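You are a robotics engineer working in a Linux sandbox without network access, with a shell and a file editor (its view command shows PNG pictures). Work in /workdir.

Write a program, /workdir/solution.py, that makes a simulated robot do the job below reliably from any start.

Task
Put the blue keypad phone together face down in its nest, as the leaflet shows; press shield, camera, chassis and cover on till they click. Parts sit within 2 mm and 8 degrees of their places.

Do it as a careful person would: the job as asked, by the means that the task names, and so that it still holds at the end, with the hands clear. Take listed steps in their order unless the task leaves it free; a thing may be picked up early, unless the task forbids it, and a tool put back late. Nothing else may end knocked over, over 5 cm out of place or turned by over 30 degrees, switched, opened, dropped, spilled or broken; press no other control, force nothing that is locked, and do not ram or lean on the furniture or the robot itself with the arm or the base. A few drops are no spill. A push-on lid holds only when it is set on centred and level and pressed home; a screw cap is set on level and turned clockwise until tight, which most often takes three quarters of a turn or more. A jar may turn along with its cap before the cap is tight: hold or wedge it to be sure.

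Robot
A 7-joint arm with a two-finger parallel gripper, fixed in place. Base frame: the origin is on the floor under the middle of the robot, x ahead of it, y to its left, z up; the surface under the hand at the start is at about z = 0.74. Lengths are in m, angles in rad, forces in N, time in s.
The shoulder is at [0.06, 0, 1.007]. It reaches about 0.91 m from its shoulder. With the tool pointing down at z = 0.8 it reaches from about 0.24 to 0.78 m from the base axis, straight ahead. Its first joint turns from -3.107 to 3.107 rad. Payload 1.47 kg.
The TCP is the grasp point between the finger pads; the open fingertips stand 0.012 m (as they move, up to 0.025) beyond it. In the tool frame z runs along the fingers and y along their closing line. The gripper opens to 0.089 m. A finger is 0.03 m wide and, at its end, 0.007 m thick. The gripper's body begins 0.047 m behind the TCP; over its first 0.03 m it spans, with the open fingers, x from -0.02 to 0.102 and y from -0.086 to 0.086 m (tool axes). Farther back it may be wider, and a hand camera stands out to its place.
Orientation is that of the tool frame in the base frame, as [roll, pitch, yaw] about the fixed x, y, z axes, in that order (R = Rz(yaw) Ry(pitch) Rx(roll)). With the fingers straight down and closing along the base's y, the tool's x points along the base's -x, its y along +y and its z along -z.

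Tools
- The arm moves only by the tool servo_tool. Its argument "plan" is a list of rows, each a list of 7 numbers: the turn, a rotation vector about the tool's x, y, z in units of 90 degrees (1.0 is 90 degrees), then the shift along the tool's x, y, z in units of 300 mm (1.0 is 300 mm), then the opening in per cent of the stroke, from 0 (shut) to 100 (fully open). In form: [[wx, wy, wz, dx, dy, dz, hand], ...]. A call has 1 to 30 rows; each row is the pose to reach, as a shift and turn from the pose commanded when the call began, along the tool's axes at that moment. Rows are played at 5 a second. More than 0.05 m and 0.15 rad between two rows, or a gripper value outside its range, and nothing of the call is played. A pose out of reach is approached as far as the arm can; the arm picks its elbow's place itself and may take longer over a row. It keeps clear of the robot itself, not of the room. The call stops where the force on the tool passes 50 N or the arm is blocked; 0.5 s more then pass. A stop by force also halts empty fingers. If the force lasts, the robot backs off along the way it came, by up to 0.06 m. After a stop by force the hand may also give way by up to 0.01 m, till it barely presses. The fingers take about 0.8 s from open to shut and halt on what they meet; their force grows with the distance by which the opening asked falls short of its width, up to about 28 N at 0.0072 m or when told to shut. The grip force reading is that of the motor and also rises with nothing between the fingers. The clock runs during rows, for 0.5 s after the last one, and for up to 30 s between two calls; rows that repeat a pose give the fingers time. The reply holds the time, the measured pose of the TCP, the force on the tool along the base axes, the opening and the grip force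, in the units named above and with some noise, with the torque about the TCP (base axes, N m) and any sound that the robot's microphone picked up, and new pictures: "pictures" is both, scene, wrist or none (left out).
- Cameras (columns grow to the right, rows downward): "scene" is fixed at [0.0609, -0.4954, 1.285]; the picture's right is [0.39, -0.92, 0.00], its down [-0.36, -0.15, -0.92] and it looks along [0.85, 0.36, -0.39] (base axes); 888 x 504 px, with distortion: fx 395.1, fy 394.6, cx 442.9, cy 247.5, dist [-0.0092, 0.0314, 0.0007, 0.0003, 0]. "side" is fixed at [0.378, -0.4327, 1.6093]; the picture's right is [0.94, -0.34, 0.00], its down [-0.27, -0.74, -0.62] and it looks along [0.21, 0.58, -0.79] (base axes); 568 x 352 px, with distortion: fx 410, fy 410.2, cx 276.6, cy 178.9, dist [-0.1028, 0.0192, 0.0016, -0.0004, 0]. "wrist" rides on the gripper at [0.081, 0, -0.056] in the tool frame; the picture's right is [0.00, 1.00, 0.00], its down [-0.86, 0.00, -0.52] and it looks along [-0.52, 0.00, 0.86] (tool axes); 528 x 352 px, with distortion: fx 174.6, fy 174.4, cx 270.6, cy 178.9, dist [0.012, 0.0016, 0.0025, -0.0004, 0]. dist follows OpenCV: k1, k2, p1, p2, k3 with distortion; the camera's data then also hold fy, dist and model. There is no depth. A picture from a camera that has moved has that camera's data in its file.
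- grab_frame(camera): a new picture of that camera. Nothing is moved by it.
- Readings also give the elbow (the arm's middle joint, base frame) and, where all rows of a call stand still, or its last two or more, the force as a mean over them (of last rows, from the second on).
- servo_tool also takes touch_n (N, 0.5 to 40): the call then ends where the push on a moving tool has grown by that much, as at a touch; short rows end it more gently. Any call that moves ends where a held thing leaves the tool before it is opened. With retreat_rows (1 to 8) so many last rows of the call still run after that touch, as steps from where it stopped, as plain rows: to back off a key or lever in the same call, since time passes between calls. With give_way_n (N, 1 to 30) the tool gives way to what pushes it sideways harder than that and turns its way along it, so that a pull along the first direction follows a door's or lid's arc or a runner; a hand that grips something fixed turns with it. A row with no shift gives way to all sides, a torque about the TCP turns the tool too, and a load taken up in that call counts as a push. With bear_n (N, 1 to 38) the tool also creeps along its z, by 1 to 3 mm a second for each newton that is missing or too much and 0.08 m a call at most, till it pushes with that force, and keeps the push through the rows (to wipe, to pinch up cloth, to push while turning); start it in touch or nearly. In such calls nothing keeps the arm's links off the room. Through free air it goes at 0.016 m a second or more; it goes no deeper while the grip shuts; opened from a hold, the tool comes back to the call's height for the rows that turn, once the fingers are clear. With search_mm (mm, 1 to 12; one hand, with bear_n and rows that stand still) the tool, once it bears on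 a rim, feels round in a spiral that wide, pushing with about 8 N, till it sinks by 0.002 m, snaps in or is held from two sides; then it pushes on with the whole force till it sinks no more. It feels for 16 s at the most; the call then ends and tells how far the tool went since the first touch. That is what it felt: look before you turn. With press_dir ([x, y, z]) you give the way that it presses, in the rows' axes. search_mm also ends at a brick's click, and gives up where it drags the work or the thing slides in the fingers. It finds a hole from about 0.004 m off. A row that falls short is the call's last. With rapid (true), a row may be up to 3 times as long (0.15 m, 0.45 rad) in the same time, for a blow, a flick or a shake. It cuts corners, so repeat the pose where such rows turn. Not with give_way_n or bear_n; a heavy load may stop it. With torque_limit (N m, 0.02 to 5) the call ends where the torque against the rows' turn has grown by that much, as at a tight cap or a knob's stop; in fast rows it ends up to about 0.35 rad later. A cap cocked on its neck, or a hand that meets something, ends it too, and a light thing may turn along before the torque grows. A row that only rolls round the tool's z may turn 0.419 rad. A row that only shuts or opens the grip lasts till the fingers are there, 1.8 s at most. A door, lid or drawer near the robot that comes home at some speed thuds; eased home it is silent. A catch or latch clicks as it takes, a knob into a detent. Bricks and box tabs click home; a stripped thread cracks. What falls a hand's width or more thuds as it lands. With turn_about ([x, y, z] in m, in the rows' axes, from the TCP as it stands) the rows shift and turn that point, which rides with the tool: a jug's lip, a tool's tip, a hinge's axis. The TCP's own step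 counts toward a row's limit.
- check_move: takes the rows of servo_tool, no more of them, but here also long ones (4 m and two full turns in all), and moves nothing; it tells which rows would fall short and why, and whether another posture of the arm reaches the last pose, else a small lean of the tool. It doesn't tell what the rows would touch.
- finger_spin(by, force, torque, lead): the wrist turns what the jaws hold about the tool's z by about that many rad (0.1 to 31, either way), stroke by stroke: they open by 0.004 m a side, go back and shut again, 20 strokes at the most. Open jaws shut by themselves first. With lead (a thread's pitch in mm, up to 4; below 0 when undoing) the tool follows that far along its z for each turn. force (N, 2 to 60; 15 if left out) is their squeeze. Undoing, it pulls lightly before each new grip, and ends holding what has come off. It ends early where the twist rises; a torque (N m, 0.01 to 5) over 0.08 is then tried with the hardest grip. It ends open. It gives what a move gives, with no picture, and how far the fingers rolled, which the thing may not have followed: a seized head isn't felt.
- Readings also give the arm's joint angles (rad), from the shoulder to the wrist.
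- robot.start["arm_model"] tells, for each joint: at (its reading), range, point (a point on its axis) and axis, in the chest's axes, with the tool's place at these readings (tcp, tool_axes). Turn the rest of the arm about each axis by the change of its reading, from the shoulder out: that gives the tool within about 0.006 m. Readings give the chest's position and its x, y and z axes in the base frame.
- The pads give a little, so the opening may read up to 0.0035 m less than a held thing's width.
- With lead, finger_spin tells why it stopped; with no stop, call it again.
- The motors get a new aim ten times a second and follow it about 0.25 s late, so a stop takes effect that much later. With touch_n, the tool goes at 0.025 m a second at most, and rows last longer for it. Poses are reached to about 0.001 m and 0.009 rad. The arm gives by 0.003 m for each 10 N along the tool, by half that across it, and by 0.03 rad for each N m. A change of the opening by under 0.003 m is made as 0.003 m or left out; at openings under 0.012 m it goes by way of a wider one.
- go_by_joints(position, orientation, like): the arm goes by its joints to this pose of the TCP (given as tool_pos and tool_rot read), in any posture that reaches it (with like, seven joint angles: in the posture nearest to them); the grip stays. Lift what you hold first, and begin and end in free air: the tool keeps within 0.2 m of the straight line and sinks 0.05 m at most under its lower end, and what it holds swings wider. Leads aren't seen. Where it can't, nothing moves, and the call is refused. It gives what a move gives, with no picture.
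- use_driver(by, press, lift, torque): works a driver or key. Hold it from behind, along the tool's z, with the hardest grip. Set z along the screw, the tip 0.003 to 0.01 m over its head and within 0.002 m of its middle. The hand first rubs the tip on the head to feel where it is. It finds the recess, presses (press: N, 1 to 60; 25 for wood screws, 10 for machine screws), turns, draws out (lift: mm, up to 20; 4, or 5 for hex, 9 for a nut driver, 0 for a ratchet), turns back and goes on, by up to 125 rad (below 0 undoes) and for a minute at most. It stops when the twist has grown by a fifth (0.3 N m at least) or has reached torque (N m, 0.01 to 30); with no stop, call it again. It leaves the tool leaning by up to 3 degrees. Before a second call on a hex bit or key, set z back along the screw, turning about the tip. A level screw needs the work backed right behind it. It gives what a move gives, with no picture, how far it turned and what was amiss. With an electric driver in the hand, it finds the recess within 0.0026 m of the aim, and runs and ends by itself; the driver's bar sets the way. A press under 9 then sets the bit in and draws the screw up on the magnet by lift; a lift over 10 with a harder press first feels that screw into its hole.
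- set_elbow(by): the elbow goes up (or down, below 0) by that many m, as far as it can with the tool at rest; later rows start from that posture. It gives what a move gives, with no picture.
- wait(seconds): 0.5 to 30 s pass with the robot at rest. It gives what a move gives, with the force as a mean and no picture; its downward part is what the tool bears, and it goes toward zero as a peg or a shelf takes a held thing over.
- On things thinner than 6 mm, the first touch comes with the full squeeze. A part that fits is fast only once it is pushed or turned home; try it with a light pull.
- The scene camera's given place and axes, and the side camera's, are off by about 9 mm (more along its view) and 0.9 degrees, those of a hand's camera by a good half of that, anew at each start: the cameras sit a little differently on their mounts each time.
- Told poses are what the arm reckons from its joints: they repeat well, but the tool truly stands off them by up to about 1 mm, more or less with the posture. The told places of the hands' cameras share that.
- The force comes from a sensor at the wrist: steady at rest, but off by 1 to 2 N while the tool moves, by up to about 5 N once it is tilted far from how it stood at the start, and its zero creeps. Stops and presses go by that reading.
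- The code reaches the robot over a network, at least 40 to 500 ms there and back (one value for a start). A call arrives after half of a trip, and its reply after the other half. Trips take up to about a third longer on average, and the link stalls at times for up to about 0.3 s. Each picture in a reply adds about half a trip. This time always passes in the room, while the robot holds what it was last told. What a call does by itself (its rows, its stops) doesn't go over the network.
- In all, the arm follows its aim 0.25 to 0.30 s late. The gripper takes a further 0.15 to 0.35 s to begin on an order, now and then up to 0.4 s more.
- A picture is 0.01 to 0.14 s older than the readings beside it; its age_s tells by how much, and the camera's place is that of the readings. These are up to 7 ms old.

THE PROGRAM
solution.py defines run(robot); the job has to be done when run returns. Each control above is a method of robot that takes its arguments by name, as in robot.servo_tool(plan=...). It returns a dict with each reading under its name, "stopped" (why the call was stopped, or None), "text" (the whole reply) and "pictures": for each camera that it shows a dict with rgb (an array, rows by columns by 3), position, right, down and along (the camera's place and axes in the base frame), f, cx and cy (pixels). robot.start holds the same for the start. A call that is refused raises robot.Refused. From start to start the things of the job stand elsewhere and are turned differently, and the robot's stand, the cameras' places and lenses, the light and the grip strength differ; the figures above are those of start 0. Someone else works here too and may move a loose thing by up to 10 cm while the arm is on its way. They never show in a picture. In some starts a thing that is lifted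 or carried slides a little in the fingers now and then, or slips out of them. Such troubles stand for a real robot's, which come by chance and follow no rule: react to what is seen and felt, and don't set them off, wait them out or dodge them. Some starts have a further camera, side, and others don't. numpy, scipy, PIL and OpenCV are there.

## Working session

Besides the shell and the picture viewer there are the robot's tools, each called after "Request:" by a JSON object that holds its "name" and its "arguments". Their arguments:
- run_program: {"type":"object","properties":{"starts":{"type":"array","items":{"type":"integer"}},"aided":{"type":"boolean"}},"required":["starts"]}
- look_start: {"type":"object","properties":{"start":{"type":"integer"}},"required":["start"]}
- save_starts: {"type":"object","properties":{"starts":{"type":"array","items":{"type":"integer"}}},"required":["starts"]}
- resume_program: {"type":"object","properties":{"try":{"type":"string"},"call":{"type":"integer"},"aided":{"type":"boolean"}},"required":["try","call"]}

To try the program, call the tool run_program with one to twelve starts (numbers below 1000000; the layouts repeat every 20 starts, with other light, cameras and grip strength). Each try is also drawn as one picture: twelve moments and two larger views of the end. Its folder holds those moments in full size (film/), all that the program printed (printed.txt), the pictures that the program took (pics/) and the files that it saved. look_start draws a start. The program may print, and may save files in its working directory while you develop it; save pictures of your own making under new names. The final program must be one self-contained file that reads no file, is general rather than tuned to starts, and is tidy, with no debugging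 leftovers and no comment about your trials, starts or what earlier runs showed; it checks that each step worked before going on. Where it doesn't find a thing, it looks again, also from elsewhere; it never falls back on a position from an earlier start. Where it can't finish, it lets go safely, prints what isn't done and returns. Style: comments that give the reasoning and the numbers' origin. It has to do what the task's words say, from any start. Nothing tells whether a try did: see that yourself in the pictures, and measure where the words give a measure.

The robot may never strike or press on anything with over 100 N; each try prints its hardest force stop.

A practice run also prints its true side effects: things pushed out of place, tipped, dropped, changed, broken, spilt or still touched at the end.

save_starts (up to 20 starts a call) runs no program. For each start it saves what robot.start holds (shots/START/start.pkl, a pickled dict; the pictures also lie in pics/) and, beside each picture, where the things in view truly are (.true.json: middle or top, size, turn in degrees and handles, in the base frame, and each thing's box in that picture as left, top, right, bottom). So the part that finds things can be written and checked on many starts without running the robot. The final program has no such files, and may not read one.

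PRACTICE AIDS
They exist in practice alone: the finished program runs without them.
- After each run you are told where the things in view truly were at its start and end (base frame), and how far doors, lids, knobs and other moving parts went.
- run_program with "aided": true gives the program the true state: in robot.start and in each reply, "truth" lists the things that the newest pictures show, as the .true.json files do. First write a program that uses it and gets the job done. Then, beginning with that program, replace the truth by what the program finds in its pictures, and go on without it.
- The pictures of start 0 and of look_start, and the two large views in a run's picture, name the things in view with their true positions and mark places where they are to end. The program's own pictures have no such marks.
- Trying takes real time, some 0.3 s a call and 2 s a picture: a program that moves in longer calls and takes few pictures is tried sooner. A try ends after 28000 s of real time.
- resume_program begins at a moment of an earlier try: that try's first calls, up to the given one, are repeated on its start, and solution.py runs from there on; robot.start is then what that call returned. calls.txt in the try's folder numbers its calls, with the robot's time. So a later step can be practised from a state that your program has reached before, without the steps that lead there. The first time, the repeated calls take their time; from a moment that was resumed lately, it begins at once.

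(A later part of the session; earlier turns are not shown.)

```bash
cd /workdir && ls && wc -l src/*.py z_dev.py && cat src/a_head.py src/b_shapes.py src/c_parts.py
```

```text
X012.npy
X14.npy
build.py
dev.py
dev2.py
geo.py
lib0.py
mont.py
nests.pkl
o3.txt
old_vision.py
pics
r1.py
r2.py
r3.py
r4.py
refine.py
runs
shots
solution.py
src
src_v1
start0
survey.py
survey2.py
t1.py
t2.py
t3.py
t4.py
t5.py
t6.py
t7.py
t8.py
v
x_land.py
z_dev.py
z_names.py
   49 src/a_head.py
   38 src/b_shapes.py
   86 src/c_parts.py
  239 src/d_vision.py
  177 src/e_arm.py
  412 src/f_job.py
   60 z_dev.py
 1061 total
from collections import namedtuple

import cv2
import numpy as np
from scipy.optimize import least_squares
from scipy.spatial.transform import Rotation


# ---------------------------------------------------------------------------------------------
# Poses: 4 x 4 matrices, lengths in mm
# ---------------------------------------------------------------------------------------------

def pose(x=0.0, y=0.0, z=0.0, yaw=0.0):
    T = np.eye(4)
    T[:2, :2] = [[np.cos(yaw), -np.sin(yaw)], [np.sin(yaw), np.cos(yaw)]]
    T[:3, 3] = x, y, z
    return T


def twist(v):
    """The pose of a shift v[:3] and a rotation vector v[3:]."""
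    T = pose(*v[:3])
    T[:3, :3] = Rotation.from_rotvec(v[3:]).as_matrix()
    return T


def untwist(T):
    return np.r_[T[:3, 3], Rotation.from_matrix(T[:3, :3]).as_rotvec()]


def inv(T):
    return np.linalg.inv(T)


def apply(T, points):
    return np.asarray(points, float) @ T[:3, :3].T + T[:3, 3]


def yaw_of(T):
    return np.arctan2(T[1, 0], T[0, 0])


def wrap(angle, period=2 * np.pi):
    return (angle + period / 2) % period - period / 2


def unit(angle):
    return np.array([np.cos(angle), np.sin(angle)])


# ---------------------------------------------------------------------------------------------
# Drawings of the things: upright prisms and flat prints
# ---------------------------------------------------------------------------------------------

Solid = namedtuple('Solid', 'outlines z0 z1 top sides')


def rect(w, h, x=0.0, y=0.0, r=0.0):
    """Counter-clockwise outline of a rectangle about (x, y) with corner radius r."""
    arc = np.linspace(0, np.pi / 2, 6) if r else [0.0]
    corners = [(1, 1), (-1, 1), (-1, -1), (1, -1)]
    return np.array([np.array([x + i * (w / 2 - r), y + j * (h / 2 - r)])
                     + r * unit(a + k * np.pi / 2) for k, (i, j) in enumerate(corners) for a in arc])


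def disc(d, x=0.0, y=0.0):
    return rect(d, d, x, y, d / 2)


def arrow(w, h, x, y):
    """A triangle that points along +y from its base at y."""
    return np.array([[x - w / 2, y], [x + w / 2, y], [x, y + h]])


def dim(colour, by):
    return tuple(int(by * c) for c in colour)


def prism(outline, z0, z1, top, side=None, holes=()):
    """The walls of holes get less light than the outer ones."""
    side = side or dim(top, 0.8)
    return Solid([outline] + [hole[::-1] for hole in holes], z0, z1, top,
                 [side] + [dim(side, 0.5)] * len(holes))


def flat(outline, z, colour):
    return prism(outline, z, z, colour)

# The makers' sizes and prints, in mm, measured in rectified close-ups. A part's frame sits in the
# middle of its underside, y toward the phone's top end. Colours are as seen in white light.
MAT, TABLE = (125, 125, 125), (75, 105, 125)
BLACK, RED, GOLD, STEEL = (45, 45, 45), (175, 60, 50), (190, 160, 105), (165, 165, 150)
BLUE, GREEN, CREAM, WHITE = (65, 95, 145), (50, 95, 65), (190, 185, 165), (205, 205, 195)
CORNERS = [(1, 1), (-1, 1), (-1, -1), (1, -1)]


def fence(w, h, x, y):
    """The low wall that rings a seat on the board."""
    return prism(rect(w + 1.4, h + 1.4, x, y), 1, 2.3, BLACK, (26, 26, 26), [rect(w, h, x, y)])


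def corner_walls(w, h, y, length, thick, z0, z1, top, side):
    """Eight short walls at the corners of a seat of w by h."""
    walls = [(length, thick, (w - length) / 2, (h + thick) / 2),
             (thick, length, (w + thick) / 2, (h - length) / 2)]
    return [prism(rect(a, b, i * dx, y + j * dy), z0, z1, top, side)
            for i, j in CORNERS for a, b, dx, dy in walls]


def key_mat(length, rows, colour, arrow_y):
    return [prism(rect(42, length, r=2), 2.8, 4, colour), flat(arrow(4, 4, -6.2, arrow_y), 4, RED),
            *[flat(disc(3.2, x, y), 4, (55, 55, 55)) for x in (-12.5, 0, 12.5) for y in rows]]


NEST = [prism(rect(95.3, 167.4), -13.5, -8.6, (130, 135, 135), (70, 75, 75)),
        flat(arrow(18, 12, 0, 69.3), -8.6, RED),
        *[flat(disc(6.8, 39.9 * i, 76 * j), -6.6, STEEL) for i, j in CORNERS],
        prism(rect(63.7, 129.6), -8.6, -0.3, CREAM, (130, 125, 110)),
        *corner_walls(55.8, 121.7, 0, 22.5, 3.5, -0.3, 3.6, (191, 186, 166), (130, 125, 110))]

SHELL_INSIDE = rect(49.2, 115.4, r=5.8)
KEY_HOLES = [rect(38.6, 12.5, 0, -5.5, 1), rect(38.6, 36.3, 0, -33, 1)]
DECK, WELL = rect(51.1, 117.7, r=7.2), rect(36, 52.6, 0, -9.2)
DRAWINGS = {
    'shell': [prism(rect(54, 120, r=8), 0, 2.8, BLUE, (66, 95, 145), [SHELL_INSIDE]),
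              prism(rect(50.6, 116.6, r=6.5), 2.8, 5.8, BLUE, (66, 95, 145), [SHELL_INSIDE]),
              prism(SHELL_INSIDE, 0, 1.2, (55, 55, 55), None, KEY_HOLES),
              *[flat(hole, 0, (85, 85, 85)) for hole in KEY_HOLES],
              flat(rect(38.4, 38.3, 0, 25, 0.7), 1.2, (135, 150, 148)),
              flat(rect(11.8, 3.8, 0, 51.3), 1.2, (125, 120, 108))],
    'menu pad': key_mat(15, [0], (115, 170, 115), 1.7),
    'number pad': key_mat(39, [-14.55, -4.85, 4.85, 14.55], WHITE, 14.5),
    'earpiece': [prism(rect(16, 7), 0, 3, BLACK), flat(rect(6.3, 4.2, r=0.7), 3, (145, 145, 135)),
                 flat(rect(2.1, 2.8, -5.5), 3, GOLD), flat(rect(2.1, 2.8, 5.5), 3, GOLD)],
    'screen': [prism(rect(41, 41), 0, 3, (190, 190, 180)), flat(arrow(6.4, 6, 0, 12), 3, RED),
               flat(rect(20, 11, 0, -14.4), 3, (200, 140, 50))],
    'board': [prism(rect(48, 113.6, r=5.5), 0, 1, GREEN),
              fence(11.5, 11.5, -15.1, 47.3), fence(10.5, 10.5, 0, 47.3),
              fence(11.5, 9.5, 15.1, 47.3), fence(23.4, 16.5, 0, -46.3),
              flat(rect(8.1, 8.1, 0, 47.3), 1, BLACK), flat(rect(9.3, 9.3, -6.7, 27.3), 1, BLACK),
              flat(rect(8, 6.9, 6.4, 27.3), 1, BLACK), flat(rect(25, 14.7, 0, -9), 1, BLACK),
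              *[flat(rect(2.4, 3.4, x, y), 1, GOLD) for x in (-5.5, -0.8, 3.95) for y in (-6.2, -11.85)],
              prism(rect(11.2, 3.8, 0, 11.1), 1, 2.5, BLACK),
              *[flat(rect(2, 3.2, x, 11.1), 2.5, GOLD) for x in (-3.45, 0, 3.45)],
              *corner_walls(31.4, 17.4, 27.2, 5, 0.6, 1, 2.3, STEEL, STEEL),
              *corner_walls(26.5, 16.6, -9, 5, 0.6, 1, 2.6, STEEL, STEEL)],
    'camera': [prism(rect(9, 9), 0, 5, BLACK, (30, 30, 30)), flat(disc(6.4), 5, (55, 56, 62)),
               flat(disc(3.1), 5, (75, 85, 115))],
    'shield': [prism(rect(30, 16), 0, 3, STEEL),
               *[flat(disc(1.3, x, y), 3, BLACK) for x in (-8.9, 0, 8.9) for y in (-3.9, 3.9)]],
    'motor': [prism(disc(10), 0, 4, (150, 148, 135)), flat(disc(7.6), 4, RED)],
    'torch': [prism(rect(10, 8), 0, 5, WHITE), flat(disc(5), 5, (165, 165, 150)),
              flat(disc(3), 5, (205, 185, 75))],
    'SIM': [prism(rect(25, 15), 0, 1, (225, 190, 50)), flat(rect(11, 4.4), 1, (150, 125, 35)),
            flat(np.array([[8.4, -7.2], [12.2, -7.2], [12.2, -3.4]]), 1, BLACK)],
    'speaker': [prism(rect(22, 15), 0, 4, BLACK), flat(rect(18.4, 11.3, r=5), 4, STEEL),
                flat(rect(14.8, 7.7, r=3.6), 4, (190, 125, 65))],
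    'chassis': [prism(rect(53.7, 120, r=8), 0, 5.9, (150, 150, 145), (150, 150, 145), [DECK]),
                prism(DECK, 4.6, 7.5, (60, 60, 60), (60, 60, 60), [WELL]), flat(WELL, 4.6, (50, 50, 50)),
                flat(rect(28.3, 19.1, 0, -9.6), 4.6, (70, 70, 70)),
                flat(rect(29.4, 11.6, 0, 26.2), 7.5, (230, 230, 215)),
                flat(rect(22, 6.5, 0, 26.2), 7.5, (165, 165, 155)),
                flat(rect(6.7, 6.7, 0, 47), 7.5, (25, 25, 25)),
                flat(rect(6.7, 5.8, 15.1, 47), 7.5, (25, 25, 25))],
    'battery': [prism(rect(34, 50), 0, 5, (195, 195, 188), (110, 110, 110)),
                flat(rect(33.4, 9.9, 0, 19.85), 5, (62, 112, 102)),
                *[flat(rect(2.4, 4.5, x, 21.6), 5, GOLD) for x in (-3.7, 0, 3.7)],
                flat(rect(20.6, 4.7, 0, -17.7), 5, (115, 115, 110))],
    'cover': [prism(rect(53.8, 119.8, r=8.3), 1, 6, (58, 90, 145)),
              flat(rect(27.5, 12.5, 6.45, 46.9, 1.2), 6, (38, 38, 36)),
              flat(disc(6.4, 0, 46.9), 6, (58, 65, 82)), flat(disc(5.5, 14.8, 46.9), 6, (225, 218, 165)),
              *[flat(rect(17, 1.2, 0, y), 6, (70, 75, 90)) for y in (-43.4, -45.8, -48.2)]],
}
```

```bash
cd /workdir && cat src/d_vision.py src/e_arm.py
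```

```text
# ---------------------------------------------------------------------------------------------
# Seeing: draw a thing into a picture, and move it till drawing and picture agree
# ---------------------------------------------------------------------------------------------

FINE = 4            # drawings are made this much finer than the picture, then averaged down
LENS_BLUR = 0.7     # px; how soft an edge is in the hand camera's pictures

# How far a fit may stray from its first guess (mm and rad, along the thing's own axes).
FLAT = (10, 10, 0.01, 1e-4, 1e-4, 0.3)      # lies level at a known height
LEVEL = (10, 10, 10, 1e-4, 1e-4, 0.3)       # lies level
FREE = (10, 10, 10, 0.2, 0.2, 0.3)

Fit = namedtuple('Fit', 'pose score seen info')


class View:
    """A picture, freed of lens distortion, with the camera's pose and the pixels it can trust."""

    def __init__(self, picture):
        self.K = np.array([[picture['f'], 0, picture['cx']],
                           [0, picture.get('fy', picture['f']), picture['cy']], [0, 0, 1.0]])
        h, w = picture['rgb'].shape[:2]
        u, v = cv2.initUndistortRectifyMap(self.K, np.array(picture.get('dist', [0.0] * 5), float),
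                                           None, self.K, (w, h), cv2.CV_32FC1)
        self.rgb = cv2.remap(picture['rgb'].astype(np.float32), u, v, cv2.INTER_CUBIC,
                             borderMode=cv2.BORDER_REPLICATE)
        self.clear = ((u > 1) & (u < w - 2) & (v > 1) & (v < h - 2)).astype(np.uint8)
        axes = np.array([picture['right'], picture['down'], picture['along']], float).T
        self.told = pose(*(1000 * np.array(picture['position'], float)))
        self.told[:3, :3] = Rotation.from_matrix(axes).as_matrix()
        self.camera = self.told

    def project(self, T, points):
        """Pixels of points given in the frame T; what is behind the lens lands far outside."""
        q = apply(inv(self.camera) @ T, points)
        return (q[:, :2] / np.maximum(q[:, 2:], 5.0)) * self.K.diagonal()[:2] + self.K[:2, 2]

    def hide(self, T, corners):
        """Distrust the pixels that a convex body covers."""
        hull = cv2.convexHull(np.round(self.project(T, corners) * 16).astype(np.int32))
        cv2.fillConvexPoly(self.clear, hull, 0, shift=4)

    def plan(self, T, size, scale):
        """The picture as a map of the plane z = 0 of T, `scale` mm a pixel, and its valid part."""
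        w, h = (int(round(s / scale)) for s in size)
        to_plane = np.array([[scale, 0, -scale * (w - 1) / 2], [0, -scale, scale * (h - 1) / 2],
                             [0, 0, 0], [0, 0, 1]])
        H = self.K @ (inv(self.camera) @ T)[:3] @ to_plane
        flags = cv2.INTER_LINEAR | cv2.WARP_INVERSE_MAP
        ahead = H[2, 0] * np.arange(w) + H[2, 1] * np.arange(h)[:, None] + H[2, 2] > 0
        valid = cv2.warpPerspective(self.clear * 255, H, (w, h), flags=flags) > 250
        return cv2.warpPerspective(self.rgb, H, (w, h), flags=flags), valid & ahead


def draw(view, things, box):
    """Paints things [(solids, pose)] from the bottom up into the pixel box (u0, v0, u1, v1).

    Gives a fine image of face numbers, and for each number (thing's index, colour, height).
    Going up slab by slab hides what is hidden, as the camera is above all of them.
    """
    u0, v0, u1, v1 = box
    image = np.zeros(((v1 - v0) * FINE, (u1 - u0) * FINE), np.uint8)
    faces = {None: 0}
    eyes = [apply(inv(T), view.camera[:3, 3])[:2] for _, T in things]

    def pixels(T, outline, z):
        uv = view.project(T, np.c_[outline, np.full(len(outline), z)])
        return np.round(((uv - (u0, v0) + 0.5) * FINE - 0.5) * 16).astype(np.int32)

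    def number(*face):
        return faces.setdefault(face, len(faces))

    solids = [(i, T, s) for i, (group, T) in enumerate(things) for s in group]
    levels = sorted({round(T[2, 3] + z, 1) for _, T, s in solids for z in (s.z0, s.z1)})
    for below, level in zip([-np.inf] + levels, levels):
        tops = []
        for i, T, s in solids:
            foot, head = round(T[2, 3] + s.z0, 1), round(T[2, 3] + s.z1, 1)
            if foot <= below and level <= head:
                za, zb = s.z0 + below - foot, s.z1 + level - head
                for o, side in zip(s.outlines, s.sides):
                    edge, sight = np.roll(o, -1, 0) - o, eyes[i] - o
                    facing = edge[:, 1] * sight[:, 0] > edge[:, 0] * sight[:, 1]
                    a, b = pixels(T, o, za), pixels(T, o, zb)
                    n = number(i, side, (s.z0 + s.z1) / 2)
                    for quad in np.stack([a, np.roll(a, -1, 0), np.roll(b, -1, 0), b], 1)[facing]:
                        cv2.fillConvexPoly(image, quad, n, shift=4)
            if head == level:
                tops.append(([pixels(T, o, s.z1) for o in s.outlines], number(i, s.top, s.z1)))
        for outlines, n in tops:
            cv2.fillPoly(image, outlines, n, shift=4)
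    return image, list(faces)[1:]


def blur(image, sigma):
    return cv2.GaussianBlur(image, (0, 0), sigma).reshape(image.shape)


def corners_of(solids):
    return np.vstack([np.c_[s.outlines[0], np.full(len(s.outlines[0]), z)]
                      for s in solids for z in (s.z0, s.z1)])


def compare(view, solids, T, ground, others, sigma):
    """Compares a picture with the drawing of a thing before the colour `ground`, among `others`.

    Light and colour cast are unknown, so each face's colour is fitted, and only edges are compared
    (a band-pass at `sigma` px), which leaves out soft shadows. Gives the normal equations for a
    better pose, the edges' correlation under the drawing's own colours, and the share in view.
    """
    corners = corners_of(solids)
    uv = view.project(T, corners)
    size, margin = view.clear.shape[::-1], int(3 * sigma + 5)
    u0, v0 = np.clip(uv.min(0) - margin, 0, size).astype(int)
    u1, v1 = np.clip(uv.max(0) + margin, 0, size).astype(int)
    unseen = np.zeros((6, 6)), np.zeros(6), 0.0, 0.0
    if min(u1 - u0, v1 - v0) < 2 * margin:
        return unseen
    fine, faces = draw(view, [(solids, T), *others], (u0, v0, u1, v1))

    def share(numbers):
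        table = np.zeros(256, np.uint8)
        table[numbers] = 255
        small = cv2.resize(cv2.LUT(fine, table), (u1 - u0, v1 - v0), interpolation=cv2.INTER_AREA)
        return small.astype(np.float32) / 255

    paints = {ground: [0]}
    for n, (_, colour, _) in enumerate(faces, 1):
        paints.setdefault(colour, []).append(n)
    own = share([n for n, face in enumerate(faces, 1) if face[0] == 0]) > 0
    clear = view.clear[v0:v1, u0:u1].astype(np.float32)
    reach = 2 * int(1.5 * sigma + 2) + 1
    near = (cv2.dilate(own.astype(np.uint8), np.ones((reach, reach))) > 0) & (clear > 0)
    if near.sum() < 40:
        return unseen
    weights = [blur(clear, s)[..., None] + 1e-4 for s in (sigma, 2 * sigma + 1.5)]

    def edges(image):
        image = image * clear[..., None]
        return blur(image, sigma) / weights[0] - blur(image, 2 * sigma + 1.5) / weights[1]

    picture = view.rgb[v0:v1, u0:u1]
    shares = blur(np.dstack([share(numbers) for numbers in paints.values()]), LENS_BLUR)
    drawn = np.array(list(paints), np.float32)
    drawn *= picture[near].mean(0) / (shares[near] @ drawn).mean(0)
    basis = edges(shares)
    A, b = basis[near], edges(picture)[near]
    expected = A @ drawn
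    # Far from the right pose, free colours could fit by swapping light and dark, so the coarse
    # steps keep close to the drawing's own.
    stiff = np.diag(0.1 / sigma + max(sigma - 1, 0) * np.square(A).sum(0))
    colours = drawn + np.linalg.solve(A.T @ A + stiff, A.T @ (b - expected))
    model = basis @ colours.astype(np.float32)
    error = b - model[near]

    # How each pixel's point on the thing moves in the picture with each of the six freedoms.
    heights = np.full(256, -99, np.float32)
    heights[1:len(faces) + 1] = [z if i == 0 else -99 for i, _, z in faces]
    height = heights[fine[FINE // 2::FINE, FINE // 2::FINE]]
    height = np.maximum(cv2.dilate(height, np.ones((3, 3))), corners[:, 2].min())[near]
    v, u = np.nonzero(near)
    rays = np.c_[u + u0, v + v0, np.ones(len(u))] @ inv(view.K).T
    eye = inv(T) @ view.camera
    depth = (height - eye[2, 3]) / (rays @ eye[2, :3])
    points = apply(eye, rays * depth[:, None])
    du, dv = (np.gradient(model, axis=k)[near] * view.K[1 - k, 1 - k] for k in (1, 0))
    slope = np.stack([du, dv, -du * rays[:, :1] - dv * rays[:, 1:2]], -1) @ eye[:3, :3].T
    slope /= -depth[:, None, None]
    J = np.concatenate([slope, np.cross(points[:, None], slope)], -1).reshape(-1, 6)

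    # Large errors are edges that the drawing lacks, and count less. Neighbouring pixels and the
    # three colours share their errors, about ten to one.
    miss = np.linalg.norm(error, axis=1)
    trust = np.repeat(1 / (1 + (miss / (4 * np.median(miss) + 1e-3)) ** 2), 3)
    trust /= 10 * np.mean(miss ** 2) + 1e-3
    score = (expected * b).sum() / np.sqrt((expected ** 2).sum() * (b ** 2).sum() + 1e-9)
    hull = cv2.convexHull((uv - (u0, v0)).astype(np.float32))
    inside = cv2.fillConvexPoly(np.zeros_like(clear), hull.astype(np.int32), 1)
    seen = min(1.0, (inside * clear).sum() / cv2.contourArea(hull))
    return J.T @ (J * trust[:, None]), J.T @ (trust * error.ravel()), float(score), float(seen)


def fit(views, solids, guess, ground, others=(), spread=FLAT, coarse=2.5):
    """Refines a pose in all views at once; makes good an error of about twice `coarse` px."""
    T, prior = guess, np.diag(1 / np.square(spread))
    for sigma in [s for s in (4.0, 4.0, 2.5, 2.5, 1.5, 1.5) if s <= coarse] + [0.7] * 4:
        H, g, scores, seen = zip(*(compare(view, solids, T, ground, others, sigma) for view in views))
        T = T @ twist(np.linalg.solve(sum(H) + prior, sum(g) + prior @ untwist(inv(T) @ guess)))
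    return Fit(T, np.dot(scores, seen) / (sum(seen) + 1e-9), max(seen), sum(H))


def search(view, solids, ground, around, radius, turn=np.pi, count=3):
    """The likeliest poses of a thing within `radius` mm and `turn` rad of the pose `around`.

    The thing's plan is slid over the picture's plan, both in the logarithm of brightness: there
    light and colour cast drop out, and the contrast of an edge can be matched too.
    """
    corners = corners_of(solids)
    half, top = np.linalg.norm(corners[:, :2], axis=1).max(), max(s.z1 for s in solids)
    scale = max(half / 22, 0.7)
    n = int(half / scale) + 4
    side = 2 * (n + int(radius / scale)) + 1
    plan, valid = view.plan(around @ pose(z=top), (side * scale,) * 2, scale / 2)
    plan, valid = (cv2.resize(a.astype(np.float32), (side, side), interpolation=cv2.INTER_AREA)
                   for a in (plan, valid))
    if not valid.any():
        return []

    def edges(image, weight):
        image = np.log(np.maximum(image, 0) + 0.1 * image[weight > 0].mean()) * weight[..., None]
        sharp, soft = (blur(image, s) / (blur(weight, s)[..., None] + 1e-4) for s in (1, 3))
        band = (sharp - soft) * weight[..., None]
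        return band - 0.5 * band.mean(2, keepdims=True)     # shadows change brightness, not hue

    plan = edges(plan, valid)
    energy = np.square(plan).sum(2)
    found = []
    for yaw in np.linspace(-turn, turn, 2 * int(turn * half / scale / 3) + 1) if turn else [0.0]:
        image = np.full(((2 * n + 1) * FINE,) * 2 + (3,), ground, np.float32)
        for s in sorted(solids, key=lambda s: s.z1):
            outlines = [(o @ pose(yaw=yaw)[:2, :2].T * (1, -1) / scale + n + 0.5) * FINE - 0.5
                        for o in s.outlines]
            cv2.fillPoly(image, [np.round(16 * o).astype(np.int32) for o in outlines], s.top, shift=4)
        image = cv2.resize(image, (2 * n + 1,) * 2, interpolation=cv2.INTER_AREA)
        area = cv2.dilate((np.abs(image - ground).sum(2) > 1).astype(np.float32), np.ones((5, 5)))
        pattern = edges(image, np.ones_like(area)) * area[..., None]
        match = 2 * cv2.matchTemplate(plan, pattern, cv2.TM_CCORR) / (
            cv2.matchTemplate(energy, area, cv2.TM_CCORR) + np.square(pattern).sum())
        for _ in range(count):
            _, best, _, (u, v) = cv2.minMaxLoc(match)
            cv2.circle(match, (u, v), n // 2, -1, -1)
            x, y = (np.array([u, v]) + n - side // 2) * (scale, -scale)
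            found.append((best, x, y, yaw))
    chosen = []
    for best, x, y, yaw in sorted(found, reverse=True):
        if all(np.hypot(x - a, y - b) > half / 2 or abs(wrap(yaw - c)) > 0.6 for _, a, b, c in chosen):
            chosen.append((best, x, y, yaw))
    return [(best, around @ pose(x, y, 0, yaw)) for best, x, y, yaw in chosen[:count]]

# ---------------------------------------------------------------------------------------------
# The arm
# ---------------------------------------------------------------------------------------------

SHOULDER = np.array([60.0, 0.0, 1007.0])
STROKE = 88.8       # mm between the open fingers
FINGER = 15.0       # half of a finger's width


def hand(heading, lean=0.0):
    """The tool pointing down with its camera toward `heading`; a lean tips the fingers that way."""
    return pose(yaw=heading) @ twist([0, 0, 0, 0, -lean, 0]) @ np.diag([1.0, -1, -1, 1])


def tip(opening):
    """How far the fingertips stand beyond the TCP: they swing on links of 55 mm."""
    return np.sqrt(55 ** 2 - (opening / 2 - 9) ** 2) - 29.85


def above(T, height):
    return pose(z=height) @ T


def box(x, y, z):
    return [(a, b, c) for a in x for b in y for c in z]


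def raised(T, height):
    """The tool pose T, lifted if need be so that no corner of a fingertip is under `height`."""
    lowest = apply(T, box((-FINGER, FINGER), (0,), (tip(18),)))[:, 2].min()
    return above(T, max(0, height - lowest))


def bearing(T):
    return np.arctan2(T[1, 3] - SHOULDER[1], T[0, 3] - SHOULDER[0])


def wrist_turn(T):
    """About the last joint's angle: the camera's heading, counted from straight outward."""
    return wrap(yaw_of(T) - bearing(T))


def reachable(T):
    """The wrist sits 267 mm behind the TCP and 76 mm off its axis, at most 647 mm from the shoulder;
    7 mm of that are kept in hand. The last joint stops at 3.05 rad."""
    x, y, z = apply(inv(T), SHOULDER)
    return np.hypot(np.hypot(x, y) - 76, z + 267) < 640 and abs(wrist_turn(T)) < 2.8


class Hitch(Exception):
    """A step went wrong, and may be tried again."""


class Arm:
    """Moves in base coordinates. Rows count from the pose last commanded, which is kept in `aim`."""

    def __init__(self, robot):
        self.robot = robot
        self.clicks = 0
        self.read(robot.start)
        self.aim, self.asked = self.tool, self.opening
        self.mount = None               # the hand camera's told pose in the tool frame
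        self.mount_error = np.eye(4)    # its true pose in the told one

    def read(self, reply):
        self.reply = reply
        self.tool = pose(*(1000 * np.array(reply['tool_pos'], float)))
        self.tool[:3, :3] = Rotation.from_euler('xyz', reply['tool_rot']).as_matrix()
        self.opening = 1000 * reply['opening']
        self.force = np.array(reply['contact_force'], float)
        self.clicks += sum(reply.get('text', '').count(word) for word in ('snap', 'click'))

    def play(self, poses, **options):
        """Runs through poses, five a second; tells whether nothing stopped it."""
        for first in range(0, len(poses), 30):
            chunk = poses[first:first + 30]
            steps = [untwist(inv(self.aim) @ T) for T in chunk]
            percent = float(np.clip(100 * self.asked / STROKE, 0, 100))
            plan = [[*(s[3:] / (np.pi / 2)).tolist(), *(s[:3] / 300).tolist(), percent] for s in steps]
            self.read(self.robot.servo_tool(plan=plan, **options))
            if self.reply['stopped']:
                self.aim = self.tool
                return False
            self.aim = chunk[-1]
        return True

    @staticmethod
    def line(A, B, step):
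        """Poses from A to B, `step` mm apart at most and eased at both ends. The hand turns by way
        of straight outward, since the last joint can't pass the opposite heading."""
        turn = wrist_turn(B) - wrist_turn(A) + wrap(bearing(B) - bearing(A))
        tilt = untwist(inv(A) @ pose(yaw=-turn) @ B)[3:]
        shift = B[:3, 3] - A[:3, 3]
        rows = max(np.linalg.norm(shift) / step, (abs(turn) + np.linalg.norm(tilt)) / 0.13)
        count = int(np.ceil(rows)) + (2 if rows > 1 else 0)
        speeds = [min(k + 1, count - k, 3) for k in range(max(count, 1))]
        poses = []
        for t in np.cumsum(speeds) / np.sum(speeds):
            T = pose(yaw=t * turn) @ A @ twist([0, 0, 0, *(t * tilt)])
            T[:3, 3] = A[:3, 3] + t * shift
            poses.append(T)
        return poses

    def go(self, *stops, step=25.0, opening=None, **options):
        """Goes through the given poses in straight lines and comes to rest."""
        if opening is not None:
            self.asked = opening
        poses = [self.aim]
        for T in stops:
            poses += self.line(poses[-1], T, step)
        if not self.play(poses[1:] + poses[-1:], **options):
            raise Hitch(self.reply['stopped'])

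    def go_by_joints(self, T):
        """To T with the elbow up and the last joint near the middle of its range."""
        rpy = Rotation.from_matrix(T[:3, :3]).as_euler('xyz')
        self.read(self.robot.go_by_joints(position=(T[:3, 3] / 1000).tolist(), orientation=rpy.tolist(),
                                          like=[float(bearing(T)), 0, 0, 1.9, 0, 1.3, 0]))
        self.aim = self.tool

    def grip(self, opening):
        self.asked = opening
        self.play([self.aim] * 5)

    def holds(self):
        """Empty fingers get to within 0.7 mm of the opening asked."""
        return self.opening > self.asked + 1.8

    def miss(self, T, lever):
        """How far off T the fingertips are: along x, y and z, and by the turn at `lever` mm."""
        point = (0, 0, tip(self.opening))
        shift = apply(self.tool, point) - apply(T, point)
        return np.r_[shift, lever * untwist(self.tool @ inv(T))[5]]

    def land(self, T, within, lever, tries=24):
        """Comes to rest about `within` mm from T. The joints move in steps worth 0.5 to 1 mm, which
        leaves a scatter of 0.3 mm, so the hand hops anew till its reading is good."""
        for k in range(tries):
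            miss = np.abs(self.miss(T, lever))
            if max(*(miss[:2] + 0.5 * miss[3]), miss[2] / 2) < within * (1 + k / 16):
                return True
            self.aim = self.aim @ twist(0.6 * untwist(inv(self.aim) @ self.tool))
            if not self.play([above(T, 3), above(T, 3), T, T]):
                return False
        return False

    def feel(self, depth, force=2.0, step=1.0):
        """Sinks by `depth` mm at most, till the push has grown by `force`; tells whether it has."""
        count = int(np.ceil(depth / step))
        return not self.play([above(self.aim, -depth * (k + 1) / count) for k in range(count)],
                             touch_n=force)

    def sound_height(self, depth):
        """The height of what the fingertips meet within `depth` mm, or None. A stop may leave them
        a joint's step clear of it, so they go down again, by 1 mm or about 2.5 N."""
        if not self.feel(depth):
            return None
        self.play([above(self.aim, -1)] * 2)
        return self.tool[2, 3] - tip(self.opening)

    def look(self, width=0.0, margin=1.0):
        """A picture from the hand, less what its fingers hide when they hold a thing of `width`."""
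        view = View(self.robot.grab_frame(camera='wrist')['pictures']['wrist'])
        if self.mount is None:
            self.mount = inv(self.tool) @ view.told
        view.tool = view.told @ inv(self.mount)
        view.camera = view.told @ self.mount_error
        y, z, m = max(self.opening, width) / 2, tip(self.opening), margin
        for side in (1, -1):
            pad = box((-FINGER - m, FINGER + m), (side * (y - m), side * (y + 7 + m)), (z - 45, z + m))
            rib = box((-8 - m, 8 + m), (side * (y + 6), side * (y + 14 + m)), (z - 45, z - 9 + m))
            link = box((-18 - m, 18 + m), (side * (y + 4 - m), side * (y + 20 + m)), (z - 45, z - 38 + m))
            for body in (pad, rib, link + box((-18, 18), (side * 6, side * 88), (-60, -50))):
                view.hide(view.tool, body)
        view.hide(view.tool, box((-22, 22 + m), (-50, 50), (-70, -45 + m)))
        return view
```

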